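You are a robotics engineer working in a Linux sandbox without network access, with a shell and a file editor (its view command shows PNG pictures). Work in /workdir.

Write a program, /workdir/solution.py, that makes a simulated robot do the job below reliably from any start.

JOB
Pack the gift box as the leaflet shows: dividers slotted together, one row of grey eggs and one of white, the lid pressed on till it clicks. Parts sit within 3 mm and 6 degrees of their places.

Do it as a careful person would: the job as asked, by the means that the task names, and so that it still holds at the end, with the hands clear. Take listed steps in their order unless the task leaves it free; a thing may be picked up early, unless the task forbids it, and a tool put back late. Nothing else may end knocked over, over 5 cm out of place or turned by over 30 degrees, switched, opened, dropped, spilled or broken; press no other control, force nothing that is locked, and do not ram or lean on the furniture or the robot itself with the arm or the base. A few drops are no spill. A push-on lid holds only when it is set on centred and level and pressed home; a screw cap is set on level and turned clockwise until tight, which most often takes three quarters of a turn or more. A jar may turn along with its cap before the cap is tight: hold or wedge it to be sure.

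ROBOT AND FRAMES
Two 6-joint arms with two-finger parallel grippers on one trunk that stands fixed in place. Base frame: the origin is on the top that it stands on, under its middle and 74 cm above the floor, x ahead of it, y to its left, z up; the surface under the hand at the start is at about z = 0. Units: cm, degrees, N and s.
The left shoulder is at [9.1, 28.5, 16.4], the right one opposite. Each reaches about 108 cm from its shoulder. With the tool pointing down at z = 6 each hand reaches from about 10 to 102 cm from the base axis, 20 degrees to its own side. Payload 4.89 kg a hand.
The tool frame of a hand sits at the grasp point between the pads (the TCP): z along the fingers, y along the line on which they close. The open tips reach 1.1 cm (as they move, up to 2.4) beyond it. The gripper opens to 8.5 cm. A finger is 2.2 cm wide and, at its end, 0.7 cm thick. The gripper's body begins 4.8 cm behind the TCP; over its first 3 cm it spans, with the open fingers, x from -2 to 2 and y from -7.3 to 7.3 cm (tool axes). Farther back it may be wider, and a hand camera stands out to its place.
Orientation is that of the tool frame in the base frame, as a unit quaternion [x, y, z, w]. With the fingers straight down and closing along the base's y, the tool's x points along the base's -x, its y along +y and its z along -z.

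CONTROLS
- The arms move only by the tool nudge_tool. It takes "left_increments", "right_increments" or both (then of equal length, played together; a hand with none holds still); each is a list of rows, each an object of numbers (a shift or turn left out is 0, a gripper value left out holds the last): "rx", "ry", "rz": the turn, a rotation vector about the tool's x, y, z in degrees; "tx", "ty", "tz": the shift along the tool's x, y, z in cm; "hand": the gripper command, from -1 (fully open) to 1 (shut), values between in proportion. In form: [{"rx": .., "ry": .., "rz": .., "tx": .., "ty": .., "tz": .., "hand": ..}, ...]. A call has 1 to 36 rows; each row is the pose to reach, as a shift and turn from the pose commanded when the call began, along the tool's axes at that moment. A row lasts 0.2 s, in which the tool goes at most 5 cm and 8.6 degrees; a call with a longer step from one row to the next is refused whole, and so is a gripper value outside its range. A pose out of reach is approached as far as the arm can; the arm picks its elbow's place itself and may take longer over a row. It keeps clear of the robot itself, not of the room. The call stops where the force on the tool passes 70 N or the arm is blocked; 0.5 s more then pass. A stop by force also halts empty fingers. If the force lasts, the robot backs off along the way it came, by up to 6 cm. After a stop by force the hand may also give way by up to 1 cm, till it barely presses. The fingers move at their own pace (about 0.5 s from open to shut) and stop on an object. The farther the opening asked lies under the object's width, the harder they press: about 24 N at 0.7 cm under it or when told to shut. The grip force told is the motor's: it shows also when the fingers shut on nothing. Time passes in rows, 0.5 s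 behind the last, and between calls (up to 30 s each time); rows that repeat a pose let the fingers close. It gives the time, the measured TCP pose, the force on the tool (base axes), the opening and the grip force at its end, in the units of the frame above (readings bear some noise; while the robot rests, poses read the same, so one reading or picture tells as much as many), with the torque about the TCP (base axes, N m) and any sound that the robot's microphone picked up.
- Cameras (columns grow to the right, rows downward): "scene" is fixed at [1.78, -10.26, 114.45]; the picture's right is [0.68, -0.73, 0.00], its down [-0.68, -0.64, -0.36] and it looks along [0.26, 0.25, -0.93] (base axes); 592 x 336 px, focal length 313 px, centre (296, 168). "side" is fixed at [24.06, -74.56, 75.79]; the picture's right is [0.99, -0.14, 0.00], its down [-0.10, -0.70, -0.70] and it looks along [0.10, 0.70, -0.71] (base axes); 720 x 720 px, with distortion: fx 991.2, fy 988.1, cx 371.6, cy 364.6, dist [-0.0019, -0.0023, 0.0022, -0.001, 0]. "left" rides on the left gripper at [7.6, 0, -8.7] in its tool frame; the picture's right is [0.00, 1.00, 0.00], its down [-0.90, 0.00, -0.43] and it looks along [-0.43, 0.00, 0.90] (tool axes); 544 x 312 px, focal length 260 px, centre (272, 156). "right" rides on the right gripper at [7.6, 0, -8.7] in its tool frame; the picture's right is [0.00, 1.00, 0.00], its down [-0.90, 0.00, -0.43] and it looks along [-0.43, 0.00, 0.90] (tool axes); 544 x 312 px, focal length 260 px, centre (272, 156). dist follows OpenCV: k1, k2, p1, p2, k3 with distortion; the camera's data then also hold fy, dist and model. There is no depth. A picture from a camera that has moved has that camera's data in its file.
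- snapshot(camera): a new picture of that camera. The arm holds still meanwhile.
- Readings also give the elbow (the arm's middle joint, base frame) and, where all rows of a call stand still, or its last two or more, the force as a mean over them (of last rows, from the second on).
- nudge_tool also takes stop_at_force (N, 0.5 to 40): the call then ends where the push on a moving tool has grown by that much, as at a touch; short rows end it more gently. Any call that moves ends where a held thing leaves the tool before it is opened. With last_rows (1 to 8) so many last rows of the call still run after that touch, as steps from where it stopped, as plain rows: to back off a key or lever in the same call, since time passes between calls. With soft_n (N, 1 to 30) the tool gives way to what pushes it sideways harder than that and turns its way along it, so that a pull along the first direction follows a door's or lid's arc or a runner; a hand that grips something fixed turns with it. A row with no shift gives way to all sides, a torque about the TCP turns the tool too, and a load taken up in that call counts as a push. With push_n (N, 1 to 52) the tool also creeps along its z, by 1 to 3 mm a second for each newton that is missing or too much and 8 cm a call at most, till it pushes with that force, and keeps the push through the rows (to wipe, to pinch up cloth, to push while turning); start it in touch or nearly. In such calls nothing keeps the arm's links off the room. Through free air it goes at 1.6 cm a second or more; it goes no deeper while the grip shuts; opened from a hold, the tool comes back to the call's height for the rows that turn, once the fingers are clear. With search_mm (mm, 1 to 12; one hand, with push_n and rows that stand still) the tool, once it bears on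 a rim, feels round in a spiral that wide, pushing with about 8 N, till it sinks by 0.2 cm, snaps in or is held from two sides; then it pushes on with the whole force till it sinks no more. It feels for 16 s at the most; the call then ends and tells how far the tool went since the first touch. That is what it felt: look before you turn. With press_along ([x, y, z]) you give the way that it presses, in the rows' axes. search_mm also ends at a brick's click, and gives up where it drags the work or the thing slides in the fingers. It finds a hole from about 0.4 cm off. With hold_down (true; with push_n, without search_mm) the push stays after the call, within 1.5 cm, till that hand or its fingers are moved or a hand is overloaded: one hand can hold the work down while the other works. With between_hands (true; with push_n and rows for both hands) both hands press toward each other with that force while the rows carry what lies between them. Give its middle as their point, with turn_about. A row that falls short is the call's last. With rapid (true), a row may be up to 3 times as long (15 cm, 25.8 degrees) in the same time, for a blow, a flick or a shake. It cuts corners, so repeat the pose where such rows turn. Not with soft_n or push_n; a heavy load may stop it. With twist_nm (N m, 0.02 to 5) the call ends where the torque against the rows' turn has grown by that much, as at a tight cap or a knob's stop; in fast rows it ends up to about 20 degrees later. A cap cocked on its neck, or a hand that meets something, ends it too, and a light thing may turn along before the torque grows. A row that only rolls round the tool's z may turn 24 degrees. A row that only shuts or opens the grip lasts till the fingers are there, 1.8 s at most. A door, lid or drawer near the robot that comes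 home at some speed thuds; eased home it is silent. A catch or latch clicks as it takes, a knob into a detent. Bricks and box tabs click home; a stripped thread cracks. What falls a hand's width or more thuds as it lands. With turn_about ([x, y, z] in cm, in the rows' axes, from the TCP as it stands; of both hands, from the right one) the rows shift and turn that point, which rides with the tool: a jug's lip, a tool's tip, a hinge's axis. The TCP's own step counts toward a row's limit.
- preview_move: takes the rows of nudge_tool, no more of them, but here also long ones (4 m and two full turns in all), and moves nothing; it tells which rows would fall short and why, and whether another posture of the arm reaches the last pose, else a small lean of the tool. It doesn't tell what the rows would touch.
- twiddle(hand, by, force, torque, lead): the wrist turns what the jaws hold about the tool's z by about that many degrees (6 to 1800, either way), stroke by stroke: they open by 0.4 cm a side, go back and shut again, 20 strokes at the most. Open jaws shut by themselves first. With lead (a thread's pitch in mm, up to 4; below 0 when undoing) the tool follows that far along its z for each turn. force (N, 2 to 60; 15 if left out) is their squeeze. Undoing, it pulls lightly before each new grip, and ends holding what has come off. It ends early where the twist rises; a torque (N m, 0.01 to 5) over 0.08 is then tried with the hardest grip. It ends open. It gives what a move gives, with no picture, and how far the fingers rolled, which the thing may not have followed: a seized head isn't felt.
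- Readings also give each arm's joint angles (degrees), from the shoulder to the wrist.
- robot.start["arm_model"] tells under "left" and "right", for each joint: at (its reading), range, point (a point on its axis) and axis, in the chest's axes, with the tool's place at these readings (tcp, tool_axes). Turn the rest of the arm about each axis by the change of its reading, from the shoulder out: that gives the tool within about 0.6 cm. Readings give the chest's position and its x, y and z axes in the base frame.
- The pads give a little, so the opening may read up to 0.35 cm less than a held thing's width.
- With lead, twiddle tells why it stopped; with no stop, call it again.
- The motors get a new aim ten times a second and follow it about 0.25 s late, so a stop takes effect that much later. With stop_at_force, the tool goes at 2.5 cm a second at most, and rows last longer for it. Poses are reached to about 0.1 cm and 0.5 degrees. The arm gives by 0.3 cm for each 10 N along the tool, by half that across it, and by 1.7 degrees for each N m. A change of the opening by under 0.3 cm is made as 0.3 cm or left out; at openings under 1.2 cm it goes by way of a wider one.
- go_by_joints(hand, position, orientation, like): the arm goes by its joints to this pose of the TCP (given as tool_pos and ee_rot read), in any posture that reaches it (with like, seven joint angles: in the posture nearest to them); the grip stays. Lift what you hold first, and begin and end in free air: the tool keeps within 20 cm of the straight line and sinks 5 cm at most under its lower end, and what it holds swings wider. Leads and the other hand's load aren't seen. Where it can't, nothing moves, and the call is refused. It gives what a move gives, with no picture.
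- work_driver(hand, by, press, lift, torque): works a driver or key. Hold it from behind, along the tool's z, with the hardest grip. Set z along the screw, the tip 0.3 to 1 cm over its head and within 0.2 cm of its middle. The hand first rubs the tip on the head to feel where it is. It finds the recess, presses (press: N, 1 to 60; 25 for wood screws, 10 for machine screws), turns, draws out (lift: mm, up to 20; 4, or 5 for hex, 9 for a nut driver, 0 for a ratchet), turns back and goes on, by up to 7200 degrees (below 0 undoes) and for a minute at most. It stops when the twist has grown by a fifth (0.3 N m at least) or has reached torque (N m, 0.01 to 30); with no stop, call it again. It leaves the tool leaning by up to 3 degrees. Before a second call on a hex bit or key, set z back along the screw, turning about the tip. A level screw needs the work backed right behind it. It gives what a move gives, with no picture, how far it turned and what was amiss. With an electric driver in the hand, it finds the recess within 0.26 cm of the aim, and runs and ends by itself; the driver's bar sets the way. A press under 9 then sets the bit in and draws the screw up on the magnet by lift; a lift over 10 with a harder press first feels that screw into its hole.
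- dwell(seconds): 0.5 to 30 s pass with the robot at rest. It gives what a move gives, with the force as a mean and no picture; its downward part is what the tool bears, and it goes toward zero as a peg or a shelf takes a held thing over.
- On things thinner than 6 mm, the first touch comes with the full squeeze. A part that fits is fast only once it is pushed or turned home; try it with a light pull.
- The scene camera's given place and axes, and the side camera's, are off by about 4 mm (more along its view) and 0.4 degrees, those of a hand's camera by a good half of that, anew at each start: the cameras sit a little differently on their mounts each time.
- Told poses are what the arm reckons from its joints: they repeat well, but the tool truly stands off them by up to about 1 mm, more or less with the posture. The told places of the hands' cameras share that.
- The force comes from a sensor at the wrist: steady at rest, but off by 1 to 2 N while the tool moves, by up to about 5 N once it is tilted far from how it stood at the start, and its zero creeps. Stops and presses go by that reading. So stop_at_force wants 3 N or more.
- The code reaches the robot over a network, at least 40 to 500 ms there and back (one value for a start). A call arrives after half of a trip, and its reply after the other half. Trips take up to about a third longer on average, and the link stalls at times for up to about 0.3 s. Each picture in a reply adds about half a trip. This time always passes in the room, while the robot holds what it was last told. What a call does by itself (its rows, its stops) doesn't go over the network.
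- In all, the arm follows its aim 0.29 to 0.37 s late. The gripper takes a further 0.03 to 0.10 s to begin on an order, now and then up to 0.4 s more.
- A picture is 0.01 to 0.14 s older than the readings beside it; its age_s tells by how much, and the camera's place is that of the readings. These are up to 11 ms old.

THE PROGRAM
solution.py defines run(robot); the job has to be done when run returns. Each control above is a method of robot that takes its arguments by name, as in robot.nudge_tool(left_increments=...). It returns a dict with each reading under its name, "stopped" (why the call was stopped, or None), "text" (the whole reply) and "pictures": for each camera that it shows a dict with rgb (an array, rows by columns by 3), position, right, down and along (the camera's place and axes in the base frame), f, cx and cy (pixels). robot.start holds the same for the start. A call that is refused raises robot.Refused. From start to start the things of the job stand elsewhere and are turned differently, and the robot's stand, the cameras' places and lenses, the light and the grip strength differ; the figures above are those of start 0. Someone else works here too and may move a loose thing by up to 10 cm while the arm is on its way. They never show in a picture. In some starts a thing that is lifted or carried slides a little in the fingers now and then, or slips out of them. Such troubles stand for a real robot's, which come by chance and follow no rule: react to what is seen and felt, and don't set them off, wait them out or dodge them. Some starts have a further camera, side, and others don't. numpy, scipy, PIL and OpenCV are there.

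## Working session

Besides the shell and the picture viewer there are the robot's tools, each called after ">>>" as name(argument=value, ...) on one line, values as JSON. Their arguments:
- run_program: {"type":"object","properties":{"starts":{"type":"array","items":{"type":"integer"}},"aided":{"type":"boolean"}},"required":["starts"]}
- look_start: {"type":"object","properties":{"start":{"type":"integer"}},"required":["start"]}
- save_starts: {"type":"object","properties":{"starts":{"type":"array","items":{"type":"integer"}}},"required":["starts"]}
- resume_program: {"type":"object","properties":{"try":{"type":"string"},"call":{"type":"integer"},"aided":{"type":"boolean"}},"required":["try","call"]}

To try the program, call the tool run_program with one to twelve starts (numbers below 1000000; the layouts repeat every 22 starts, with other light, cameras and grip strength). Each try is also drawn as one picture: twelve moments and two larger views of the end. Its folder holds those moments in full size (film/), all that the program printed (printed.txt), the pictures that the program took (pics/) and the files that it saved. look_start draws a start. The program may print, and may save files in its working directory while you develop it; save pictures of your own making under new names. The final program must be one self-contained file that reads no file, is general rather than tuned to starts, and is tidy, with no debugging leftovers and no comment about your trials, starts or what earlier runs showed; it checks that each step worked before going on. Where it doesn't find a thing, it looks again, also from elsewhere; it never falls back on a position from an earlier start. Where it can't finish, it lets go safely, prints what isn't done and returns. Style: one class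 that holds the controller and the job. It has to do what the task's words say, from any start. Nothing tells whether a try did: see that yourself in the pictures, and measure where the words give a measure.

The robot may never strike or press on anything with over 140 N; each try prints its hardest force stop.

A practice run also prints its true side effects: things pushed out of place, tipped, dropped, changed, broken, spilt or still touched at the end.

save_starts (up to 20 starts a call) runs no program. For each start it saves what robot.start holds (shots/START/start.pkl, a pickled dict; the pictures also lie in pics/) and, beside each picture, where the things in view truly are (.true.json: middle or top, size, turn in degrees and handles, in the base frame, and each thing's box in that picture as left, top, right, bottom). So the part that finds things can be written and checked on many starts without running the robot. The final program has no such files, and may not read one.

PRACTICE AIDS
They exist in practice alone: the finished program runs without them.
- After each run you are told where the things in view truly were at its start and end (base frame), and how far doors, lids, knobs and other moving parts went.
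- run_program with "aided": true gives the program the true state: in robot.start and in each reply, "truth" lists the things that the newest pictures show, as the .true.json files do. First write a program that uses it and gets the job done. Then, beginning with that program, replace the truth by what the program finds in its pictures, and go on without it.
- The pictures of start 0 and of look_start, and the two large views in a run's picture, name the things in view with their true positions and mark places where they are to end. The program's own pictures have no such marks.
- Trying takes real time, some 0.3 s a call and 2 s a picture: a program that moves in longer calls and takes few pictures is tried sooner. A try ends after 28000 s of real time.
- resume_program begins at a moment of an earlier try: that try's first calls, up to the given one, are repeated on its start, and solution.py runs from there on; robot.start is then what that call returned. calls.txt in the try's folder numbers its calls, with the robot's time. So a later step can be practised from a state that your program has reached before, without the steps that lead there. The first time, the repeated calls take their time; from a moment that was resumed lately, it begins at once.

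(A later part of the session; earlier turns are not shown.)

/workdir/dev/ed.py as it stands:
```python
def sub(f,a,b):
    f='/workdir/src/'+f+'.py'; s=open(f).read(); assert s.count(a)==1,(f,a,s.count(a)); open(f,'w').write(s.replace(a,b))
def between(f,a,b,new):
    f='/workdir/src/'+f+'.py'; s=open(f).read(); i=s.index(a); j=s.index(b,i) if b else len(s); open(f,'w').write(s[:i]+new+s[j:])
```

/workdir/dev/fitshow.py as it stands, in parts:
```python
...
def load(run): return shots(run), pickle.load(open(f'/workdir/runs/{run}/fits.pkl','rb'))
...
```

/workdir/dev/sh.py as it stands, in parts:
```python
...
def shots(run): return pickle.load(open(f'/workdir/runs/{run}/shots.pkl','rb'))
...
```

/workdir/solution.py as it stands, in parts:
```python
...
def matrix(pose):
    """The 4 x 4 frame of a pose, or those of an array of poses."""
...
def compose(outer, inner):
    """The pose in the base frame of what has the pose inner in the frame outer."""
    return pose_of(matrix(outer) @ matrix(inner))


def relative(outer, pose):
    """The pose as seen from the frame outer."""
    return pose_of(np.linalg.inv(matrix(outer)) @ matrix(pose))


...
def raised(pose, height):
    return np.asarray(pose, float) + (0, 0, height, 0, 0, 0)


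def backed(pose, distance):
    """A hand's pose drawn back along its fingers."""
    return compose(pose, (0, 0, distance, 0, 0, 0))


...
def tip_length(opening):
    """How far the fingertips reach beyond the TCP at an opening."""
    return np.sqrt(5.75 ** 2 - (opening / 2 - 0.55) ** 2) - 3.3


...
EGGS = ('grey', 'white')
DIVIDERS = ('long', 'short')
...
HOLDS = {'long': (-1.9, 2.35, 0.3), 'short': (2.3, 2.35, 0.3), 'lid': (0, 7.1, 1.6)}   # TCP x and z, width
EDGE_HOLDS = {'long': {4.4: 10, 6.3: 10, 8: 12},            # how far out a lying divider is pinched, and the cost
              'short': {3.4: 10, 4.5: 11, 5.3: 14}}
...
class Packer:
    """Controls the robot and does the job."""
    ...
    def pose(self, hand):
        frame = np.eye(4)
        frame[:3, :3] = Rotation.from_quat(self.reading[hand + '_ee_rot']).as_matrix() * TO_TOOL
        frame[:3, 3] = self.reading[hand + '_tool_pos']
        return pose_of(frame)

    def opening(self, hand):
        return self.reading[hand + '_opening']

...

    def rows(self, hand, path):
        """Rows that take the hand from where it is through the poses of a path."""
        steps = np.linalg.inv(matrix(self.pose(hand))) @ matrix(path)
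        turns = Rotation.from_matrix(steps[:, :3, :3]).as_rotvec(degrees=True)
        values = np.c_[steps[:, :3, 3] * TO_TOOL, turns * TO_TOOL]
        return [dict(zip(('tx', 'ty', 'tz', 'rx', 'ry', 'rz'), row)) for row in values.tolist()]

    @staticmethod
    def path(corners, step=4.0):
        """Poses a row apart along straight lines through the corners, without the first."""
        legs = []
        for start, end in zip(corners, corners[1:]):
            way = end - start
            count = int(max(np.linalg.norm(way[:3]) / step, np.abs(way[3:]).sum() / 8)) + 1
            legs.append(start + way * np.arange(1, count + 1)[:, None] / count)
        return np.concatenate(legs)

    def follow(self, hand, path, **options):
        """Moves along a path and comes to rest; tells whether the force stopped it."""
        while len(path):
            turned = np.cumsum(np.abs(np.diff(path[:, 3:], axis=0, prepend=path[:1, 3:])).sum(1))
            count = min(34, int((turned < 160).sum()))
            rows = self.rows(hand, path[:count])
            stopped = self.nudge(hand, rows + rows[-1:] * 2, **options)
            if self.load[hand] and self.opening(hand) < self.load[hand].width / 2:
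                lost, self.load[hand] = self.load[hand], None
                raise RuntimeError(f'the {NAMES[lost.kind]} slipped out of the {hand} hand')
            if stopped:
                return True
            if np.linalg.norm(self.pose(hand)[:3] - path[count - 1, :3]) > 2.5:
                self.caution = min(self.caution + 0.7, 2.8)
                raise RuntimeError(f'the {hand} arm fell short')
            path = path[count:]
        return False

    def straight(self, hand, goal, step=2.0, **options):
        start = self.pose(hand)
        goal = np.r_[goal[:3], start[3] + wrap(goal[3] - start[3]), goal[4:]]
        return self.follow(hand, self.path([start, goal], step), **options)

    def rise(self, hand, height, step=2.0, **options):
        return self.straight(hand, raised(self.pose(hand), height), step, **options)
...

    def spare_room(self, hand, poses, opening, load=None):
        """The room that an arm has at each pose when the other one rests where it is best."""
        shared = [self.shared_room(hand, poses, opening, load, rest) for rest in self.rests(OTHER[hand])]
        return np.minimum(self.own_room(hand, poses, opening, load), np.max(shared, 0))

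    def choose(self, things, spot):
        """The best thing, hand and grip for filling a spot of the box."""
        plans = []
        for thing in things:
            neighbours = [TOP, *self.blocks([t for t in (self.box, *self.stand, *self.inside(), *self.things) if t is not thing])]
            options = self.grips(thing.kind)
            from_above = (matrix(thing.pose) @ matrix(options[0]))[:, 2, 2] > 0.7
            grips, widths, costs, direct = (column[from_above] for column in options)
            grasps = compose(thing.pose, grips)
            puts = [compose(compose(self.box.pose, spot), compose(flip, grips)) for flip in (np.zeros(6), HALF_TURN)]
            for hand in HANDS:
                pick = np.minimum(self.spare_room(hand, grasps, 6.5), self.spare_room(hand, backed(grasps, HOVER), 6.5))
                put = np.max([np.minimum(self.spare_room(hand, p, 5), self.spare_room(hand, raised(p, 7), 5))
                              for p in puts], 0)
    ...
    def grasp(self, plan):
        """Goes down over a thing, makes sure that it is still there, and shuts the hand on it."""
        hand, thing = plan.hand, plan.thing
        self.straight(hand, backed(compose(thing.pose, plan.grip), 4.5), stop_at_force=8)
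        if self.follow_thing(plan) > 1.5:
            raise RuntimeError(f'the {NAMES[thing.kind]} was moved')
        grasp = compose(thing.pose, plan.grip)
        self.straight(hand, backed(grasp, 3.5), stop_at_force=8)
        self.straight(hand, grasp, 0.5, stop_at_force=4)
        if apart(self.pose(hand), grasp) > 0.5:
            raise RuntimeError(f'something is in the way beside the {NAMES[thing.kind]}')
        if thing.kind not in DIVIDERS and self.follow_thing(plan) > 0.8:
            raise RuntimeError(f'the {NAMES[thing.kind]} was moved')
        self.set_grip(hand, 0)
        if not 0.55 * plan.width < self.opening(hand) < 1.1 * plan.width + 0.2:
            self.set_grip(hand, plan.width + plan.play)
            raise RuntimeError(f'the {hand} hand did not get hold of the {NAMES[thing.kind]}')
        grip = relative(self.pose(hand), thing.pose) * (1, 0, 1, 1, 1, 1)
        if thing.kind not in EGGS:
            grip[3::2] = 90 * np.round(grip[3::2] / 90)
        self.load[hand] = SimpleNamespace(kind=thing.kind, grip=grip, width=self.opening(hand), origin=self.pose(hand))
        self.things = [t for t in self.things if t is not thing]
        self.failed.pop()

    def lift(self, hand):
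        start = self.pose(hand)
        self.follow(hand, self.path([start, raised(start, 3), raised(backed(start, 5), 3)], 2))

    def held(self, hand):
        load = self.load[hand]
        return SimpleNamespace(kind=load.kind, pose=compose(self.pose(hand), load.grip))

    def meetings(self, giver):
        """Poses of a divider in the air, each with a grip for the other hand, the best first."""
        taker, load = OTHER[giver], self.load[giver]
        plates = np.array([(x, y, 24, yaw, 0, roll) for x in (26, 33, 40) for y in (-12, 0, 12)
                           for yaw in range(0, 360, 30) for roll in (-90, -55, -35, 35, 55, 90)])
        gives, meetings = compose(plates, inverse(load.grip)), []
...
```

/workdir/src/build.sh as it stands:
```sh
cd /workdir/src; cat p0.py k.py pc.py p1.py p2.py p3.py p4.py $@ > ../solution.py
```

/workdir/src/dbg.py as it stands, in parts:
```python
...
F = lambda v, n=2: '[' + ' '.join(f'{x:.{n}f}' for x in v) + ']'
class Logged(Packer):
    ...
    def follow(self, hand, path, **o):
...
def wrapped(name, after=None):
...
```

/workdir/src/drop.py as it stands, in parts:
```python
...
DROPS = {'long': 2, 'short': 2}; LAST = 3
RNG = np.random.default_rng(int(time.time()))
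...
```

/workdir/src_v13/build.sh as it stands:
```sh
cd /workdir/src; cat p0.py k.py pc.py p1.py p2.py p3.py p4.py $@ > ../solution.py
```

```bash
cd /workdir; cat src/dbg.py src/drop.py dev/ed.py dev/dl.sh dev/lg.sh; wc runs/017_start24/log.txt
```

```text
# ---- debugging layer (not part of the final program)
import pickle, traceback, time
KIND = {'long divider': 'long', 'short divider': 'short', 'grey duck egg': 'grey', 'white duck egg': 'white', 'clear lid': 'lid', 'gift box': 'box', 'leaflet': 'leaflet'}
def true_thing(t):
    k = KIND.get(t['name'])
    if k is None: return None
    p = np.r_[t['centre'], t['yaw'], 0, 0].astype(float)
    if k == 'box': p[2] -= 1.7
    if k == 'lid': p[2] -= 3.1
    if k in EGGS and p[2] < 2.35: p[2] = 2.25
    if k == 'leaflet': p = compose(p + (0, 0, -p[2], 90, 0, 0), (-9.65, 0, 0, 0, 0, 0))
    return SimpleNamespace(kind=k, pose=p, tilt=t['tilt'])
class Spy:
    def __init__(s, robot): s.r = robot; s.start = robot.start; s.Refused = robot.Refused; s.calls = 0
    def snapshot(s, camera): s.calls += 1; s.last = s.r.snapshot(camera=camera); return s.last
    def nudge_tool(s, **k): s.calls += 1; return s.r.nudge_tool(**k)
    def preview_move(s, **k): s.calls += 1; return s.r.preview_move(**k)
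F = lambda v, n=2: '[' + ' '.join(f'{x:.{n}f}' for x in v) + ']'
class Logged(Packer):
    def __init__(self, robot):
        super().__init__(Spy(robot)); self.shots = []; self.log = open('log.txt', 'w'); self.stack = []; self.truth = []; self.fits = []
    def say(self, *a): print(f"{self.reading['time']:6.1f} c{self.robot.calls} p{len(self.shots) - 1}", *a, file=self.log, flush=True)
    def look(self, hand):
        q = super().look(hand); r = self.robot.last
        p = dict(r['pictures'][hand]); p['png'] = cv2.imencode('.png', p.pop('rgb'))[1]
        q.truth = self.truth = [t for t in map(true_thing, r.get('truth') or []) if t]; q.index = len(self.shots)
        p.update(label='/'.join(self.stack[-2:]), hand=hand, reading={**{k: v for k, v in self.reading.items() if k not in ('pictures', 'text')}, 'truth': r.get('truth')},
                 load=self.load[hand] and (self.load[hand].kind, self.load[hand].grip), loads={h: l and vars(l).copy() for h, l in self.load.items()}, tint=self.tint[hand])
        self.shots.append(p); return q
    def error(self, kind, pose, pictures=None):
        T = [t for t in ([t for p in pictures for t in p.truth] if pictures else self.truth) if t.kind == kind]
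        if not T: return ''
        t = min(T, key=lambda t: apart(t.pose, pose)); tp = t.pose.copy(); tp[3] = pose[3] + wrap(tp[3] - pose[3], 180)
        return 'err ' + F(relative(tp, pose)[:4]) + f' tilt {t.tilt}'
    def true_off(self, kind, spot):
        b = [t for t in self.truth if t.kind == 'box']; T = [t for t in self.truth if t.kind == kind]
        if not b or not T: return ''
        place = compose(facing(b[0].pose, self.box.pose), spot); t = min(T, key=lambda t: apart(t.pose, place))
        return F(relative(place, facing(t.pose, place))[:4])
    def track(self, pictures, thing, freedom):
        before = thing.pose.copy(); ok = super().track(pictures, thing, freedom); pose, support = self.last_fit.pose, self.last_fit.support
        self.fits.append(dict(pics=[p.index for p in pictures], poses=[p.pose for p in pictures], kind=thing.kind, before=before, freedom=freedom, pose=pose, support=support, mount=dict(self.mount), where='/'.join(self.stack[-2:])))
        self.say('   ', '/'.join(self.stack[-2:]), thing.kind, f'n{len(pictures)}', 'OK' if ok else 'NO', f'{support:.2f}', F(pose, 1), self.error(thing.kind, pose, pictures)); return ok
    def locate(self, pictures, kind, masks):
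        f = super().locate(pictures, kind, masks)
        if f:
            self.fits.append(dict(pics=[p.index for p in pictures], poses=[p.pose for p in pictures], kind=kind, before=f.pose, freedom=FALLEN, pose=f.pose, support=f.support, mount=dict(self.mount), where='/'.join(self.stack[-2:])))
            self.say('   ', 'locate', kind, f'n{len(pictures)}', f'{f.support:.2f} {f.merit:.2f}', F(f.pose, 1), self.error(kind, f.pose, pictures))
        return f
    def fit(self, *a, **k):
        self.last_plain = super().fit(*a, **k); return self.last_plain
    def best_fit(self, *a, **k):
        self.last_fit = super().best_fit(*a, **k); return self.last_fit
    def follow(self, hand, path, **o):
        start = self.pose(hand)
        try: return super().follow(hand, path, **o)
        except RuntimeError as e:
            if 'short' in str(e) and 'fell' in str(e):
                here = self.pose(hand); st = self.opening(hand), self.load[hand]; k = np.linalg.norm(path[:, :3] - here[:3], axis=1).argmin(); P = path[k:k + 3]
                self.say('    SHORT', hand, 'from', F(start, 0), 'to', F(path[-1], 0), 'at', F(here, 0), 'other', F(self.pose(OTHER[hand]), 0), 'own', F(self.own_room(hand, P, *st)), 'shared', F(self.shared_room(hand, P, *st, self.pose(OTHER[hand]))),
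                         self.reading[hand + '_joint angles'], self.reading[OTHER[hand] + '_joint angles'], repr(self.reading['text'][:300]))
            raise
    def nudge(self, hand, rows, **o):
        r = super().nudge(hand, rows, **o)
        if r or self.reading.get('heard'): self.say('    stop', self.stack[-1:], hand, o, F(self.pose(hand)), self.reading.get('heard', ''), '' if not r or 'as much as was asked' in r else r[:110])
        return r
def wrapped(name, after=None):
    def method(self, *a, **k):
        self.stack.append(name); t0 = time.process_time()
        try:
            r = getattr(Packer, name)(self, *a, **k)
            if after: self.say(name, after(self, r, *a), f'cpu {time.process_time() - t0:.0f}')
            return r
        except (RuntimeError, self.robot.Refused) as e:
            if not hasattr(e, 'told'): e.told = 1; self.say('SETBACK in', self.stack, e)
            raise
        finally: self.stack.pop()
    setattr(Logged, name, method)
for name in ('find_slope', 'study', 'measure', 'align', 'approach', 'free_hands', 'set_right', 'lift', 'hook_in'): wrapped(name)
wrapped('survey', lambda s, r: F(s.leaflet.pose, 1) if s.leaflet else 'NO LEAFLET')
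wrapped('calibrate', lambda s, r, h: f'{h} {F(s.box.pose)} {s.error("box", s.box.pose)} {F(pose_of(s.mount[h]))} support {s.last_plain.support:.2f}')
wrapped('take_stock', lambda s, r, p, *a: ''.join(f'\n        {t.kind} {F(t.pose, 1)} {s.error(t.kind, t.pose, p)}' for t in s.things))
wrapped('choose', lambda s, r, *a: f'{r.thing.kind} {r.hand} grip {F(r.grip, 1)} play {r.play} cost {r.cost:.1f} direct {r.direct}')
wrapped('grasp', lambda s, r, p: f'opening {s.opening(p.hand)} {F(s.load[p.hand].grip)}')
wrapped('hand_over', lambda s, r, h: f'{F(s.pose(h), 0)} {F(s.pose(r), 0)}')
wrapped('lower', lambda s, r, h, spot: f'{r} off {F(relative(compose(s.box.pose, spot), s.held(h).pose))}')
wrapped('misfit', lambda s, r, t, spot: f'{t.kind} {r:.2f} {F(relative(compose(s.box.pose, spot), t.pose))} true {s.true_off(t.kind, spot)}')
wrapped('fill', lambda s, r, k, spot: f'======== {k} {spot[:2]} {r}')
def run(robot):
    p = Logged(robot)
    try: p.pack()
    finally: pickle.dump(p.shots, open('shots.pkl', 'wb')); pickle.dump(p.fits, open('fits.pkl', 'wb'))

# ---- practice harness: drops parts on purpose
DROPS = {'long': 2, 'short': 2}; LAST = 3
RNG = np.random.default_rng(int(time.time()))
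def follow_dropping(self, hand, path, **o):
    load = self.load[hand]
    if load and self.to_drop and not o and self.stack[-1] == self.drop_in and not self.load[OTHER[hand]]:
        self.to_drop -= 1
        if self.stack[-1] == 'lift':
            path = self.path([self.pose(hand), raised(self.pose(hand), RNG.uniform(2.5, 8))], 2)
            path[-1] += RNG.normal(size=6) * (0.4, 0.4, 0, 3, 3, 4)
        else: path = path[:RNG.integers(1, min(len(path), 30) + 1)]
        rows = self.rows(hand, path); rows[-1]['hand'] = 1 - 2 * (load.width + 1) / WIDEST
        self.nudge(hand, rows + rows[-1:] * 2); self.load[hand] = None
        self.drop_in = 'lift' if RNG.random() < 0.5 else 'align'
        self.say('DROPPED', load.kind, F(self.pose(hand), 0))
        raise RuntimeError(f'the {NAMES[load.kind]} was dropped for practice')
    return plain_follow(self, hand, path, **o)
plain_follow, plain_fill = Logged.follow, Logged.fill
def fill_dropping(self, kind, spot):
    if (kind, spot) in SPOTS[LAST:]: return False
    self.to_drop = DROPS.get(kind, 0) * (spot not in self.done); self.done.append(spot)
    self.drop_in = 'lift' if RNG.random() < (0.65 if kind in DIVIDERS else 0.3) else 'align'
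    return plain_fill(self, kind, spot)
Logged.follow, Logged.fill, Logged.to_drop, Logged.done = follow_dropping, fill_dropping, 0, []
def sub(f,a,b):
    f='/workdir/src/'+f+'.py'; s=open(f).read(); assert s.count(a)==1,(f,a,s.count(a)); open(f,'w').write(s.replace(a,b))
def between(f,a,b,new):
    f='/workdir/src/'+f+'.py'; s=open(f).read(); i=s.index(a); j=s.index(b,i) if b else len(s); open(f,'w').write(s[:i]+new+s[j:])
for r in "$@"; do echo "#### $r"; grep -E "DROPPED|SETBACK|SHORT|lower False|hand_over \[|choose .*False|=====|^        (long|short).*tilt ([1-9][0-9]|[4-9])" /workdir/runs/$r/log.txt | grep -v "for practice" | sed 's/ cpu [0-9]*$//; s/  */ /g; s/SETBACK in .*\] /!! /' | cut -c1-${W:-130} | head -${N:-60}; done
for r in "$@"; do echo "#### $r"; grep -E "SETBACK|SHORT|misfit [a-z]+ (0.[6-9]|[1-9i])|lower False| NO [01]|hand_over|thud" /workdir/runs/$r/log.txt | grep -v "take_stock lid" | sed 's/ cpu [0-9]*$//; s/  */ /g' | cut -c1-${W:-170}; done
  481  7714 42886 runs/017_start24/log.txt
```

```bash
cd /workdir; grep -vE "^        (grey|white|lid)|take_stock (grey|white|lid)|locate lid" runs/017_start24/log.txt | sed 's/ cpu [0-9]*$//; s/  */ /g' | grep -vE "misfit|measure|locate" | cut -c1-170 | head -120
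```

```text
 49.2 c27 p10 calibrate left [38.91 -0.10 0.00 86.64 0.00 0.00] err [-0.01 0.09 0.00 -0.36] tilt 0 [-7.79 -0.24 8.64 89.98 -0.07 154.18] support 1.00
 72.9 c37 p14 calibrate right [38.92 -0.12 0.00 86.76 0.00 0.00] err [-0.02 0.08 0.00 -0.24] tilt 0 [-7.79 -0.24 8.74 90.01 0.10 154.55] support 1.00
 72.9 c37 p14 fill/survey box n7 OK 0.84 [38.9 -0.1 0.0 86.7 0.0 0.0] err [-0.00 0.08 0.00 -0.27] tilt 0
 72.9 c37 p14 take_stock 
 long [50.5 -20.6 2.3 78.8 0.0 0.0] err [0.05 -0.07 -0.11 -0.20] tilt 0
 short [42.2 -19.1 2.4 -100.4 0.0 0.0] err [0.04 0.13 -0.02 0.56] tilt 0
 short [46.3 -19.9 2.5 79.9 0.0 0.0] err [-0.03 -0.14 0.09 0.85] tilt 0
 72.9 c37 p14 survey [54.7 5.5 0.0 0.3 0.0 0.0]
 105.6 c44 p17 take_stock 
 long [50.3 -20.7 2.5 -100.8 0.0 0.0] err [0.12 -0.08 0.13 0.21] tilt 0
 short [46.2 -19.9 2.7 -101.1 0.0 0.0] err [0.06 0.02 0.27 -0.13] tilt 0
 short [42.1 -19.0 2.5 -100.9 0.0 0.0] err [0.02 0.05 0.14 0.14] tilt 0
 105.6 c44 p17 choose long right grip [-1.9 0.0 2.4 0.0 0.0 0.0] play 2.0 cost -8.3 direct True
 121.4 c48 p18 fill/approach long n1 OK 0.76 [50.3 -20.7 2.5 -100.8 0.0 -0.7] err [0.12 -0.03 0.13 0.20] tilt 0
 125.0 c50 p19 fill/grasp long n1 OK 0.66 [50.3 -20.7 2.5 -100.9 0.1 -0.7] err [0.11 -0.05 0.13 0.07] tilt 0
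 130.5 c53 p19 grasp opening 0.28 [1.87 -0.00 -2.33 0.00 0.30 0.00]
 134.0 c55 p19 DROPPED long [49 -15 13 -100 -0 -1]
 134.0 c55 p19 SETBACK in ['fill', 'align'] the long divider was dropped for practice
 146.6 c62 p22 take_stock 
 long [53.8 -21.0 1.0 -94.0 -0.2 126.7] err [-0.05 0.03 0.03 0.03] tilt 129
 short [46.2 -19.8 2.7 -100.8 0.0 0.0] err [-0.04 0.03 0.28 0.18] tilt 0
 short [42.2 -19.0 2.6 -101.1 0.0 0.0] err [-0.05 0.09 0.18 -0.09] tilt 0
 172.0 c69 p25 take_stock 
 long [53.8 -21.0 1.0 -93.8 0.3 128.6] err [-0.02 0.02 -0.00 0.17] tilt 129
 short [46.4 -20.0 2.0 -100.5 0.0 0.0] err [0.14 0.18 -0.36 0.55] tilt 0
 short [42.1 -19.1 2.1 79.2 0.5 -0.9] err [-0.14 -0.04 -0.31 0.19] tilt 0
 172.0 c69 p25 choose long right grip [6.3 2.0 -0.7 0.0 0.0 -110.0] play 2.0 cost 5.8 direct False
 201.8 c73 p26 fill/approach long n1 OK 0.90 [53.8 -21.0 1.0 -94.2 0.3 128.9] err [-0.01 0.01 -0.00 -0.21] tilt 129
 205.3 c75 p27 fill/grasp long n1 OK 0.91 [53.8 -21.0 1.0 -94.0 0.5 129.0] err [-0.01 -0.00 -0.04 0.03] tilt 129
 209.7 c77 p27 stop ['grasp'] right {'stop_at_force': 4} [52.66 -27.26 2.97 -94.09 0.11 19.13] 
 213.6 c79 p27 SETBACK in ['fill', 'grasp'] the right hand did not get hold of the long divider
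 227.3 c86 p30 take_stock 
 short [42.1 -19.1 2.1 79.2 0.5 -0.9] err [-0.12 -0.13 -0.31 0.19] tilt 0
 long [53.2 -20.8 0.8 84.9 0.4 118.0] err [0.04 0.03 -0.01 -0.07] tilt 117
 short [46.2 -19.8 2.7 -100.3 0.0 0.0] err [-0.02 0.06 0.33 0.73] tilt 0
 256.6 c93 p33 take_stock 
 long [53.2 -20.8 0.8 84.9 0.3 116.1] err [0.04 0.02 -0.04 -0.09] tilt 117
 short [46.2 -19.8 2.7 -100.5 0.0 0.0] err [-0.04 0.05 0.29 0.50] tilt 0
 short [42.0 -19.1 2.5 -100.3 0.0 0.0] err [0.13 0.07 0.12 0.70] tilt 0
 256.6 c93 p33 choose long right grip [-6.3 2.1 0.0 0.0 0.0 -90.0] play 1.1 cost 4.9 direct False
 274.4 c96 p34 fill/approach long n1 OK 0.87 [53.2 -20.8 0.7 85.2 0.4 116.2] err [0.04 0.05 -0.06 0.23] tilt 117
 278.0 c98 p35 fill/grasp long n1 OK 0.85 [53.2 -20.8 0.7 85.2 0.4 116.2] err [0.03 0.04 -0.08 0.17] tilt 117
 282.2 c100 p35 stop ['grasp'] right {'stop_at_force': 4} [53.78 -27.14 3.11 85.20 0.12 26.34] 
 282.2 c100 p35 SETBACK in ['fill', 'grasp'] something is in the way beside the long divider
 303.4 c108 p38 take_stock 
 short [42.0 -19.1 2.5 -100.3 0.0 0.0] err [0.13 0.07 0.12 0.70] tilt 0
 long [53.2 -20.8 0.7 -95.1 -0.3 -117.5] err [-0.01 -0.02 -0.07 -0.10] tilt 117
 short [46.1 -19.9 2.7 -100.4 0.0 0.0] err [0.12 0.04 0.29 0.60] tilt 0
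 329.6 c115 p41 take_stock 
 long [53.2 -20.9 0.8 -95.1 -0.2 -117.7] err [0.06 -0.01 0.02 -0.07] tilt 117
 short [46.3 -20.0 2.1 -100.6 0.0 0.0] err [0.17 0.20 -0.33 0.40] tilt 0
 short [42.0 -19.0 2.3 -100.1 -0.6 -6.1] err [0.00 0.01 -0.15 0.89] tilt 0
 329.6 c115 p41 choose long right grip [8.0 -1.5 -0.5 0.0 0.0 110.0] play 2.0 cost 6.3 direct False
 352.3 c119 p42 fill/approach long n1 OK 0.73 [53.2 -20.9 0.8 -94.9 -0.2 -118.2] err [0.07 0.02 -0.00 0.12] tilt 117
 355.8 c121 p43 fill/grasp long n1 OK 0.88 [53.2 -20.9 0.7 -95.1 0.4 -118.1] err [0.07 0.02 -0.09 -0.07] tilt 117
 360.1 c123 p43 stop ['grasp'] right {'stop_at_force': 4} [52.83 -28.81 2.50 -94.91 0.46 -8.29] 
 361.4 c124 p43 stop ['grasp'] right {} [53.02 -28.78 3.59 -94.58 0.44 -7.40] stopped in row 1 (right hand): the force on the tool passed its limit at 70 N (the readings 
 363.1 c125 p43 SETBACK in ['fill', 'grasp'] the right hand did not get hold of the long divider
 376.6 c132 p46 take_stock 
 short [42.0 -19.0 2.3 -100.1 -0.6 -6.1] err [0.00 0.01 -0.15 0.89] tilt 0
 long [52.7 -20.7 0.8 -99.9 -0.4 -119.6] err [-0.02 -0.09 0.00 0.09] tilt 118
 short [46.1 -19.9 2.6 -99.9 -3.6 -2.2] err [0.06 -0.01 0.21 0.05] tilt 0
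 402.1 c139 p49 take_stock 
 long [52.8 -20.7 0.8 80.0 0.2 118.9] err [0.03 0.04 0.01 -0.00] tilt 118
 short [46.2 -19.9 2.8 79.8 0.0 0.0] err [-0.08 -0.08 0.40 -0.20] tilt 0
 short [42.0 -19.0 2.3 -100.4 0.2 -4.9] err [-0.01 0.02 -0.14 0.62] tilt 0
 402.1 c139 p49 choose long right grip [-6.3 1.5 -0.5 0.0 0.0 -110.0] play 2.0 cost 4.9 direct False
 422.9 c142 p50 fill/approach long n1 OK 0.91 [52.8 -20.7 0.7 80.1 0.4 119.2] err [0.03 0.05 -0.07 0.07] tilt 118
 426.5 c144 p51 fill/grasp long n1 OK 0.89 [52.7 -20.7 0.7 80.1 0.2 119.1] err [0.02 0.07 -0.11 0.05] tilt 118
 430.8 c146 p51 stop ['grasp'] right {'stop_at_force': 4} [51.95 -26.95 2.56 80.22 -0.11 9.21] 
 434.6 c148 p51 SETBACK in ['fill', 'grasp'] the right hand did not get hold of the long divider
 455.2 c156 p54 take_stock 
 long [54.2 -20.8 0.2 -89.8 0.0 90.0] err [0.01 -0.03 -0.01 0.16] tilt 90
 short [46.1 -19.9 2.7 -100.4 0.0 0.0] err [0.13 0.01 0.27 -0.45] tilt 0
 short [41.8 -19.1 2.3 -101.0 0.0 0.0] err [0.00 -0.16 -0.13 -0.98] tilt 0
 478.6 c163 p57 take_stock 
 long [54.2 -20.8 0.1 -89.9 0.0 90.0] err [-0.04 -0.02 -0.07 0.12] tilt 90
 short [46.0 -19.8 2.3 79.9 -2.6 7.7] err [-0.05 0.08 -0.06 -0.09] tilt 0
 short [42.0 -19.1 2.2 79.9 -2.5 -1.4] err [0.03 0.02 -0.22 -0.08] tilt 0
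 478.6 c163 p57 choose long right grip [6.3 2.1 0.0 0.0 0.0 -90.0] play 2.0 cost 0.8 direct False
 501.9 c167 p58 fill/approach long n1 OK 0.95 [54.2 -20.8 0.1 -89.7 -0.1 90.1] err [-0.04 -0.01 -0.06 0.30] tilt 90
 505.4 c169 p59 fill/grasp long n1 OK 0.96 [54.2 -20.8 0.1 -89.8 -0.0 90.0] err [-0.04 -0.00 -0.07 0.21] tilt 90
 511.2 c172 p59 grasp opening 2.8 [-6.28 0.00 -2.25 0.00 -0.20 90.00]
 513.1 c173 p59 DROPPED long [54 -27 9 -89 3 5]
 513.1 c173 p59 SETBACK in ['fill', 'lift'] the long divider was dropped for practice
 525.8 c180 p62 take_stock 
 short [42.0 -19.1 2.2 79.9 -2.5 -1.4] err [0.03 0.02 -0.22 -0.08] tilt 0
 long [54.3 -20.8 0.2 -89.1 -0.0 90.0] err [-0.01 -0.02 -0.02 -0.09] tilt 90
 short [46.1 -19.7 2.7 -100.7 0.0 0.0] err [-0.08 0.01 0.32 -0.69] tilt 0
 550.3 c187 p65 take_stock 
 long [54.3 -20.8 0.2 -89.2 0.0 90.0] err [-0.02 -0.03 -0.01 -0.18] tilt 90
 short [46.1 -19.9 2.4 -100.2 3.4 -3.7] err [0.05 0.01 -0.04 -0.23] tilt 0
 short [42.0 -19.1 2.1 -100.1 0.5 2.8] err [0.05 -0.02 -0.30 -0.11] tilt 0
 550.3 c187 p65 choose long right grip [6.3 2.1 0.0 0.0 0.0 -90.0] play 2.0 cost 0.8 direct False
 572.9 c191 p66 fill/approach long n1 OK 0.94 [54.3 -20.8 0.2 -88.9 0.2 89.9] err [-0.02 -0.01 -0.04 0.05] tilt 90
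 576.5 c193 p67 fill/grasp long n1 OK 0.97 [54.3 -20.8 0.1 -89.0 0.2 89.9] err [-0.02 -0.01 -0.06 -0.01] tilt 90
 581.9 c196 p67 grasp opening 2.8 [-6.34 -0.00 -2.22 0.00 0.19 90.00]
 597.8 c203 p69 fill/hand_over long n2 OK 0.94 [32.8 -12.2 23.8 -149.6 0.3 54.1] err [0.10 -0.07 -0.05 -0.64] tilt 55
 601.5 c206 p71 fill/hand_over long n2 OK 0.91 [32.8 -12.2 23.8 -149.5 0.1 53.9] err [0.11 -0.10 -0.10 -0.54] tilt 55
 609.8 c210 p71 hand_over [31 -21 34 -150 0 -35] [33 -10 25 -149 -0 54]
 635.9 c223 p75 stop ['lower'] left {'stop_at_force': 6} [39.07 1.76 4.16 -93.49 -0.11 1.79] 
 637.3 c224 p75 stop ['lower'] left {'stop_at_force': 12} [39.07 1.75 4.16 -93.49 -0.11 1.79] 
 637.3 c224 p75 lower True off [0.01 0.05 -0.00 -0.17 -0.39 -0.06]
 656.1 c232 p77 fill ======== long (0, 0) True
 672.9 c239 p80 take_stock 
 short [46.2 -19.7 2.6 79.4 0.0 0.0] err [0.08 -0.05 0.22 -0.61] tilt 0
 short [42.1 -18.9 2.4 79.3 -0.0 -0.0] err [0.19 -0.08 0.05 -0.72] tilt 0
 672.9 c239 p80 choose short left grip [2.3 0.0 2.4 0.0 0.0 0.0] play 2.0 cost -8.3 direct True
 685.7 c242 p81 fill/approach short n1 OK 0.75 [46.1 -19.7 2.6 79.0 -0.0 -0.5] err [0.07 -0.03 0.22 -1.03] tilt 0
 689.2 c244 p82 fill/grasp short n1 OK 0.73 [46.2 -19.8 2.6 79.5 -0.0 -1.3] err [0.07 -0.10 0.23 -0.51] tilt 0
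 694.9 c247 p82 grasp opening 0.28 [-2.37 -0.00 -2.31 0.00 0.47 0.00]
 698.9 c249 p82 DROPPED short [44 -12 13 49 -0 -1]
 698.9 c249 p82 SETBACK in ['fill', 'align'] the short divider was dropped for practice
 718.5 c257 p85 take_stock 
 short [41.8 -18.9 2.4 79.4 0.0 0.0] err [0.04 0.12 0.04 0.44] tilt 6
 short [44.3 -16.5 1.6 -100.7 0.1 67.0] err [0.07 0.04 -0.06 0.30] tilt 68
 749.5 c264 p88 take_stock 
 short [41.8 -18.8 2.6 79.7 0.0 -0.0] err [0.14 0.13 0.17 0.75] tilt 6
 short [44.3 -16.4 1.8 -101.0 -1.8 67.6] err [0.01 0.00 0.05 -0.00] tilt 68
 749.5 c264 p88 choose short left grip [2.3 0.0 2.4 0.0 0.0 0.0] play 2.0 cost -4.1 direct True
```

```bash
cd /workdir; grep -vE "^        (grey|white|lid)|take_stock (grey|white|lid)|locate lid" runs/017_start24/log.txt | sed 's/ cpu [0-9]*$//; s/  */ /g' | grep -vE "measure|locate" | cut -c1-150 | sed -n '122,220p'
```

```text
 short [44.3 -16.4 1.8 -101.0 -1.8 67.6] err [0.01 0.00 0.05 -0.00] tilt 68
 749.5 c264 p88 choose short left grip [2.3 0.0 2.4 0.0 0.0 0.0] play 2.0 cost -4.1 direct True
 769.5 c267 p89 fill/approach short n1 OK 0.92 [41.9 -18.8 2.6 79.3 0.0 -0.3] err [0.16 0.05 0.17 0.29] tilt 6
 773.1 c269 p90 fill/grasp short n1 OK 0.91 [41.9 -18.8 2.6 79.1 0.0 -0.7] err [0.15 0.02 0.17 0.14] tilt 6
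 778.6 c272 p90 grasp opening 0.28 [-2.26 -0.00 -2.37 0.00 -0.28 0.00]
 780.5 c273 p90 DROPPED short [42 -17 12 83 -2 -7]
 780.5 c273 p90 SETBACK in ['fill', 'lift'] the short divider was dropped for practice
 798.1 c281 p93 take_stock 
 short [41.9 -18.8 2.5 79.1 0.0 -0.0] err [0.12 -0.02 0.14 0.08] tilt 0
 short [44.3 -16.4 1.6 -100.5 0.1 69.2] err [0.03 0.06 -0.06 0.51] tilt 69
 825.8 c287 p96 take_stock 
 short [41.9 -18.9 2.5 -100.7 0.0 0.0] err [-0.05 0.03 0.10 0.25] tilt 0
 short [44.2 -16.4 1.7 -101.0 -1.4 68.5] err [0.01 0.01 -0.04 -0.01] tilt 69
 825.8 c287 p96 choose short left grip [-2.3 0.0 2.4 180.0 0.0 0.0] play 2.0 cost -4.4 direct True
 841.6 c290 p97 fill/approach short n1 OK 0.60 [42.0 -18.9 2.5 -101.2 -0.0 0.0] err [-0.06 0.06 0.10 -0.23] tilt 0
 845.2 c292 p98 fill/grasp short n1 NO 0.43 [42.0 -18.9 2.5 -101.3 -0.0 0.7] err [-0.06 0.10 0.11 -0.29] tilt 0
 845.2 c292 p98 SETBACK in ['fill', 'grasp'] the short divider is no longer where it was seen
 865.0 c300 p101 take_stock 
 short [41.9 -18.8 2.4 -100.8 0.0 0.0] err [-0.08 -0.01 0.04 0.16] tilt 0
 short [44.2 -16.4 1.7 -101.2 -0.5 68.1] err [0.04 0.02 -0.03 -0.15] tilt 69
 898.5 c307 p104 take_stock 
 short [44.2 -16.5 1.6 -100.9 -0.1 68.1] err [0.05 0.03 -0.10 0.13] tilt 69
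 short [42.0 -18.8 2.6 78.6 0.0 0.0] err [0.12 -0.06 0.21 -0.44] tilt 0
 898.5 c307 p104 choose short left grip [-2.3 0.0 2.4 180.0 0.0 0.0] play 2.0 cost -6.6 direct True
 921.4 c310 p105 fill/approach short n1 OK 0.49 [41.9 -18.8 2.6 79.5 0.0 -0.0] err [0.12 0.06 0.21 0.53] tilt 0
 924.9 c312 p106 fill/grasp short n1 OK 0.47 [41.9 -18.8 2.6 79.6 -0.0 0.2] err [0.11 0.07 0.21 0.61] tilt 0
 930.2 c315 p106 grasp opening 0.28 [-2.33 -0.00 -2.42 180.00 0.29 -0.00]
 952.2 c326 p110 stop ['lower'] left {'stop_at_force': 12} [36.61 -3.15 4.43 176.33 0.02 0.57] 
 952.2 c326 p110 lower True off [0.02 -0.04 -0.16 0.09 -0.31 -0.03]
 971.8 c334 p112 fill/misfit box n2 OK 0.96 [39.0 -0.0 0.0 86.8 0.0 0.0] err [0.07 0.01 0.00 -0.19] tilt 0
 971.8 c334 p112 fill/misfit short n2 OK 0.90 [38.8 -3.3 2.0 -4.0 0.2 -0.1] err [0.00 0.00 0.15 -0.01] tilt 0
 971.8 c334 p112 misfit short 0.41 [0.00 0.14 0.15 179.18 0.20 -0.10] true [0.03 0.08 0.00 -1.00]
 971.8 c334 p112 fill ======== short (-3.13, 0) True
 990.1 c341 p115 take_stock 
 short [44.1 -16.4 1.6 79.1 0.4 -69.7] err [0.01 -0.05 -0.00 0.15] tilt 69
 990.1 c341 p115 choose short left grip [3.4 -1.6 0.0 0.0 0.0 90.0] play 2.0 cost -0.7 direct False
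1007.1 c344 p116 fill/approach short n1 OK 0.88 [44.2 -16.4 1.6 79.5 0.4 -69.6] err [0.01 -0.11 0.00 0.47] tilt 69
1010.6 c346 p117 fill/grasp short n1 OK 0.83 [44.2 -16.4 1.6 79.4 0.4 -69.5] err [0.00 -0.11 -0.01 0.42] tilt 69
1016.8 c349 p117 grasp opening 2.8 [-3.43 0.00 -1.54 -0.00 0.22 -90.00]
1018.6 c350 p117 DROPPED short [45 -13 10 83 6 23]
1018.6 c350 p117 SETBACK in ['fill', 'lift'] the short divider was dropped for practice
1038.7 c358 p120 take_stock 
 short [44.4 -16.5 1.6 78.9 2.5 -76.1] err [-0.04 -0.04 0.18 -0.07] tilt 79
1064.4 c365 p123 take_stock 
 short [44.4 -16.5 1.6 79.2 1.9 -76.4] err [-0.05 -0.06 0.18 0.22] tilt 79
1064.4 c365 p123 choose short left grip [3.4 -1.6 0.0 0.0 0.0 90.0] play 2.0 cost -0.7 direct False
1080.5 c368 p124 fill/approach short n1 OK 0.83 [44.4 -16.4 1.5 78.9 2.0 -76.5] err [-0.03 -0.05 0.13 -0.15] tilt 79
1084.0 c370 p125 fill/grasp short n1 OK 0.76 [44.5 -16.4 1.5 79.0 2.0 -76.6] err [-0.02 -0.09 0.09 -0.04] tilt 79
1089.4 c373 p125 grasp opening 2.8 [-3.40 0.00 -1.57 0.00 0.27 -90.00]
1090.9 c374 p125 DROPPED short [45 -13 7 78 4 13]
1090.9 c374 p125 SETBACK in ['fill', 'lift'] the short divider was dropped for practice
1111.2 c382 p128 take_stock 
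 short [44.5 -16.4 1.5 -102.1 -2.1 76.1] err [-0.03 -0.05 0.12 -0.11] tilt 80
1136.7 c389 p131 take_stock 
 short [44.5 -16.4 1.5 -101.9 -2.3 75.7] err [-0.04 -0.03 0.11 0.07] tilt 80
1136.7 c389 p131 choose short left grip [-3.4 1.6 0.0 0.0 0.0 -90.0] play 2.0 cost -0.7 direct False
1155.5 c392 p132 fill/approach short n1 OK 0.67 [44.4 -16.4 1.5 -102.3 -2.2 75.7] err [-0.03 -0.08 0.10 -0.34] tilt 80
1159.0 c394 p133 fill/grasp short n1 OK 0.60 [44.4 -16.4 1.5 -102.4 -2.1 75.9] err [-0.01 -0.15 0.10 -0.44] tilt 80
1165.2 c397 p133 grasp opening 2.84 [3.39 -0.00 -1.56 0.00 -0.13 90.00]
1181.1 c402 p133 stop ['hand_over'] right {} [42.87 -14.97 31.05 60.12 -0.33 54.72] thud 
1181.1 c404 p135 fill/hand_over short n2 OK 0.91 [33.0 -12.1 24.1 60.4 1.2 57.6] err [-0.03 -0.07 0.06 0.40] tilt 59
1184.7 c407 p137 fill/hand_over short n2 OK 0.92 [33.1 -12.1 24.0 60.4 1.1 58.7] err [-0.03 -0.08 0.01 0.38] tilt 59
1192.7 c411 p137 hand_over [26 -12 33 60 0 -35] [36 -11 25 61 1 59]
1218.8 c424 p143 stop ['lower'] right {'stop_at_force': 6} [41.47 2.89 4.34 -3.31 1.63 0.76] 
1220.2 c425 p143 stop ['lower'] right {'stop_at_force': 12} [41.49 2.91 4.33 -3.43 1.62 0.64] 
1220.2 c425 p143 lower True off [-0.02 0.07 -0.09 -0.09 0.10 -0.22]
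1239.6 c433 p145 fill/misfit box n2 OK 0.90 [39.0 -0.1 0.0 86.6 0.0 0.0] err [-0.04 0.05 0.00 -0.40] tilt 0
1239.6 c433 p145 fill/misfit short n2 OK 0.89 [39.1 3.0 1.9 -3.2 -0.0 -0.2] err [-0.06 -0.05 0.14 -0.17] tilt 0
1239.6 c433 p145 misfit short 0.28 [0.00 -0.06 0.14 -179.77 -0.00 -0.23] true [-0.03 -0.08 0.00 0.00]
1239.6 c433 p145 fill ======== short (3.13, 0) True
```

```bash
cd /workdir; cat dev/mont.py | head -30; cat dev/fitshow.py | head -30; python3 - <<'E'
import pickle,cv2,numpy as np
S=pickle.load(open('runs/017_start24/shots.pkl','rb'))
ims=[cv2.imdecode(S[i]['png'],1)[...,::-1] for i in (129,130,133,134,135,0)]
cv2.imwrite('dev/m1.png',np.vstack([np.hstack(ims[:3]),np.hstack(ims[3:])]))
E
```

```text
import pickle,sys,cv2,numpy as np
def mont(ims,cols):
    h,w=ims[0].shape[:2]
    while len(ims)%cols: ims.append(np.zeros_like(ims[0]))
    return np.vstack([np.hstack(ims[i:i+cols]) for i in range(0,len(ims),cols)])
if __name__=='__main__':
    cam=sys.argv[1]; a,b=int(sys.argv[2]),int(sys.argv[3]); cols=int(sys.argv[4]); sc=float(sys.argv[5])
    ims=[]
    for s in range(a,b):
        d=pickle.load(open(f'shots/{s}/start.pkl','rb'))
        im=cv2.resize(d['pictures'][cam]['rgb'][...,::-1],None,fx=sc,fy=sc,interpolation=cv2.INTER_AREA).copy()
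        cv2.putText(im,str(s),(5,20),0,0.7,(0,255,255),2)
        ims.append(im)
    cv2.imwrite(sys.argv[6],mont(ims,cols))
import sys; sys.path.insert(0,'/workdir/dev')
from offline import *
def load(run): return shots(run), pickle.load(open(f'/workdir/runs/{run}/fits.pkl','rb'))
def replay(p,sh,f):
    p.mount={h:m.copy() for h,m in f['mount'].items()}; Q=[]
    for i,pose in zip(f['pics'],f['poses']):
        s=sh[i]; p.tint[s['hand']]=s['tint']; p.load={h:l and NS(**l) for h,l in s['loads'].items()}
        q=pic(p,s); q.pose=pose; Q.append(q)
    return Q
if __name__=='__main__':
    out,cols,sc=sys.argv[1],int(sys.argv[2]),float(sys.argv[3]); ims=[]; p=packer()
    for a in sys.argv[4:]:
        run,kind,idx=a.split(':'); sh,fits=load(run)
        for i in map(int,idx.split(',')):
            for f in [f for f in fits if f['kind']==kind and f['pics'][-1]==i][-1:]:
                for q,j in zip(replay(p,sh,f),f['pics']):
                    im=draw(p,q,kind,f['pose'],scale=sc); t=tru(q,kind,f['pose'])
                    if t is not None and t.tilt<2: draw(p,q,kind,t.pose,im,scale=sc,col=(255,0,255))
                    cv2.putText(im,f"{run[4:]} p{j} {f['where']} {f['support']:.2f}",(4,14),0,.45,(0,255,255),1); ims.append(im)
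    cv2.imwrite(out,mont(ims,cols))
```

View /workdir/dev/m1.png

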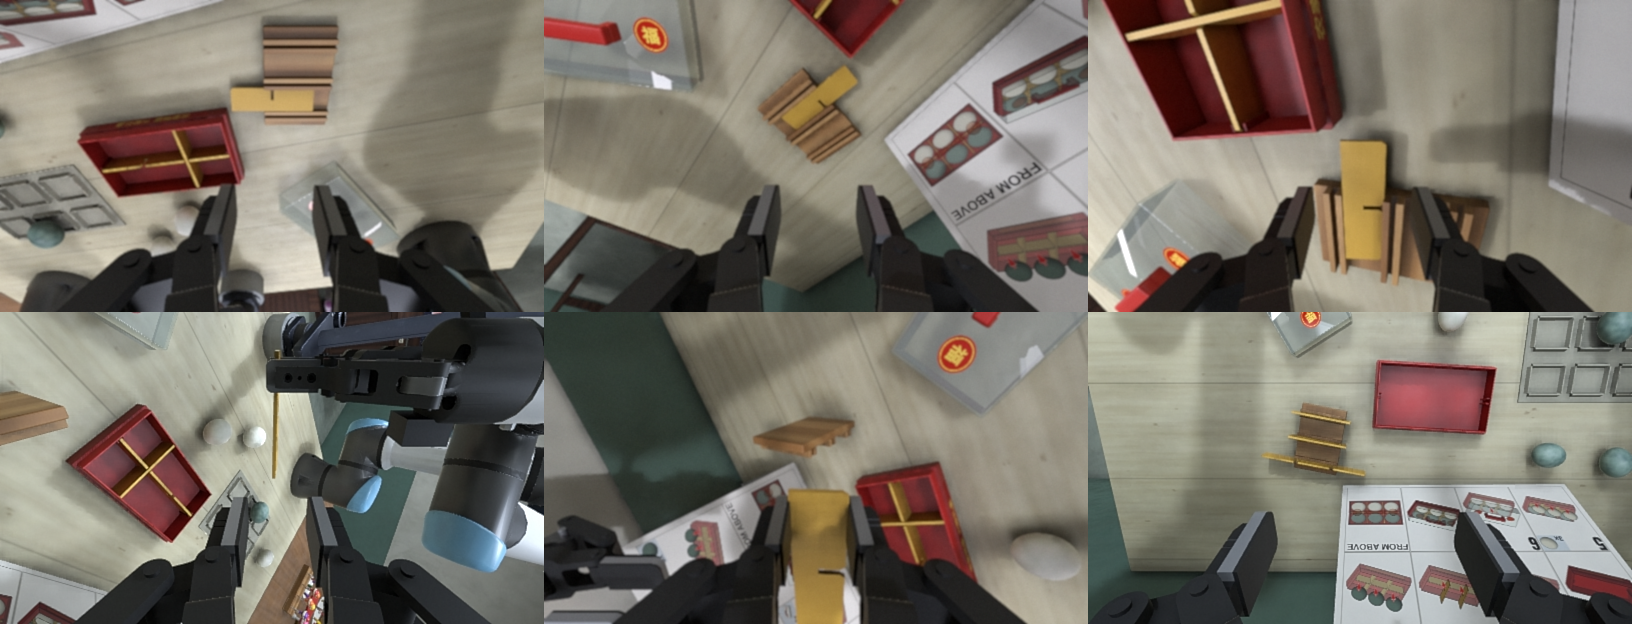

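```bash
cd /workdir; cp -r src src_v14; cd dev; python3 - <<'E'
from ed import *
between('p3','    @staticmethod\n    def grips(kind):','    def spare_room','''    @staticmethod
    def grips(thing):
        """The ways to hold a thing: the hand's pose on it, the width held, a cost, and whether
        the thing can go into the box when so held. A lying divider is pinched by its long edges,
        with both fingertips at one height."""
        kind, options = thing.kind, []
        lean = np.radians(thing.pose[5])
        across, high = np.abs([[np.sin(lean), np.cos(lean)], [np.cos(lean), np.sin(lean)]]) @ (2.8, 0.3)
        for pitch, flip in product((0, 12, -12, 24, -24, 36, -36), (0, 180)):
            if kind in EGGS:
                for turn, (depth, cost) in product((0, 20, -20, 40, -40, 65, -65, 90), ((0.25, 0), (-0.85, 5))):
                    width = 2 * np.hypot(2.25 * np.cos(np.radians(turn)), 2.75 * np.sin(np.radians(turn)))
                    grip = backed((0, 0, 0, flip + turn, pitch, 0), tip_length(width) - depth)
                    options.append((grip, width, cost + abs(pitch) / 8 + min(abs(turn), 50) / 12, True))
                continue
            along, height, width = HOLDS[kind]
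            for roll in (0, 20, -20, 40, -40, 180) if kind in DIVIDERS else (0,):
                centre = compose((0, 0, 0, flip, 0, roll), (along, 0, height - 1.7, 0, pitch, 0))
                options.append((backed(centre, 1.7), width, abs(pitch) / 3 + min(abs(roll), 60) / 4, roll != 180))
            if kind in DIVIDERS and across > 1.9:
                for (out, cost), end, depth in product(EDGE_HOLDS[kind].items(), (-1, 1), (0.15, 0.35, 0.6)):
                    centre = compose((end * out, 0, 0, 0, 0, -thing.pose[5]), (0, 0, 0, flip, pitch, 0))
                    grip = backed(centre, tip_length(across) - high / 2 - depth)
                    options.append((grip, across, cost - 3 * depth + abs(pitch) / 2, False))
        return [np.array(column) for column in zip(*options)]

''')
sub('p3','options = self.grips(thing.kind)','options = self.grips(thing)')
sub('p4','''        if thing.kind not in EGGS:
            grip[3::2] = 90 * np.round(grip[3::2] / 90)
''','''        if thing.kind not in EGGS:
            squared = [3] if thing.kind in DIVIDERS and plan.width > 1 else [3, 5]
            grip[squared] = 180 * np.round(grip[squared] / 180)
''')
between('p4','    def lift(self, hand):','    def held','''    def lift(self, hand):
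        """Lifts a load. A divider that lies on the stand is first tipped up about its lower edge,
        as it can be wedged between the ribs."""
        thing = self.held(hand)
        rising, side = np.sign(matrix(thing.pose)[2, 2:0:-1])
        if thing.kind in DIVIDERS and self.opening(hand) > 2.4 and thing.pose[2] > 1.1:
            edge = compose(thing.pose, (0, 0, -1.4 * rising, 0, 0, 0))
            tipped = compose(edge, (0, 0, 0, 0, 0, -20 * rising * side))
            self.straight(hand, compose(tipped, relative(edge, self.pose(hand))), 0.3, stop_at_force=8)
        start = self.pose(hand)
        self.follow(hand, self.path([start, raised(start, 3), raised(backed(start, 5), 3)], 2))

''')
sub('dbg',"""wrapped('hand_over', lambda s, r, h: f'{F(s.pose(h), 0)} {F(s.pose(r), 0)}')""","""wrapped('hand_over', lambda s, r, h: f'{F(s.pose(h), 0)} {F(s.pose(r), 0)}')
wrapped('lift', lambda s, r, h: f'opening {s.opening(h)}')""")
sub('dbg',"'set_right', 'lift', ","'set_right', ")
E
cd ..; cat > /tmp/t.py <<'E'
import sys; sys.path.insert(0,'/workdir')
from solution import *
for r in (90,110,129,-70,-115,60):
    t=SimpleNamespace(kind='long',pose=np.array([0,0,1,30,0,r],float))
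    g,w,c,d=Packer.grips(t)
    i=np.flatnonzero(w>1)[0]
    G=compose(t.pose,g[i]); print(r,G.round(2),w[i].round(2),(G[2]-tip_length(w[i])).round(2))
    rising, side = np.sign(matrix(t.pose)[2, 2:0:-1])
    edge=compose(t.pose,(0,0,-1.4*rising,0,0,0)); print('  edge z',edge[2].round(2),'new roll',compose(edge,(0,0,0,0,0,-20*rising*side))[5].round(1))
E
sh src/build.sh dbg.py drop.py; python3 /tmp/t.py
```

```text
90 [-3.81 -2.2   3.09 30.    0.    0.  ] 2.8 0.7
  edge z 1.0 new roll 70.0
110 [-3.81 -2.2   2.62 30.    0.    0.  ] 2.73 0.23
  edge z 0.52 new roll 130.0
129 [-3.81 -2.2   2.27 30.    0.    0.  ] 2.36 -0.15
  edge z 0.12 new roll 149.0
-70 [-3.81 -2.2   2.62 30.    0.    0.  ] 2.73 0.23
  edge z 0.52 new roll -50.0
-115 [-3.81 -2.2   2.52 30.    0.    0.  ] 2.66 0.12
  edge z 0.41 new roll -135.0
60 [-3.81 -2.2   2.42 30.    0.    0.  ] 2.57 0.02
  edge z 0.3 new roll 40.0
```

```bash
cd /workdir; sed -i "s/^DROPS = .*/DROPS = {'long': 2, 'short': 1, 'grey': 0.4, 'white': 0.4, 'lid': 2}; LAST = 10/" src/drop.py; cd dev; python3 - <<'E'
from ed import *
sub('drop',"self.to_drop = DROPS.get(kind, 0) * (spot not in self.done);","self.to_drop = int(DROPS.get(kind, 0) + RNG.random()) * (spot not in self.done);")
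sub('drop',"RNG.uniform(2.5, 8))], 2)","RNG.uniform(2.5, 8))], 1.5)")
sub('drop',"* (0.4, 0.4, 0, 3, 3, 4)","* (0.4, 0.4, 0, 2, 2, 3)")
E
cd ..; sh src/build.sh dbg.py drop.py
```

```text
(no output)
```

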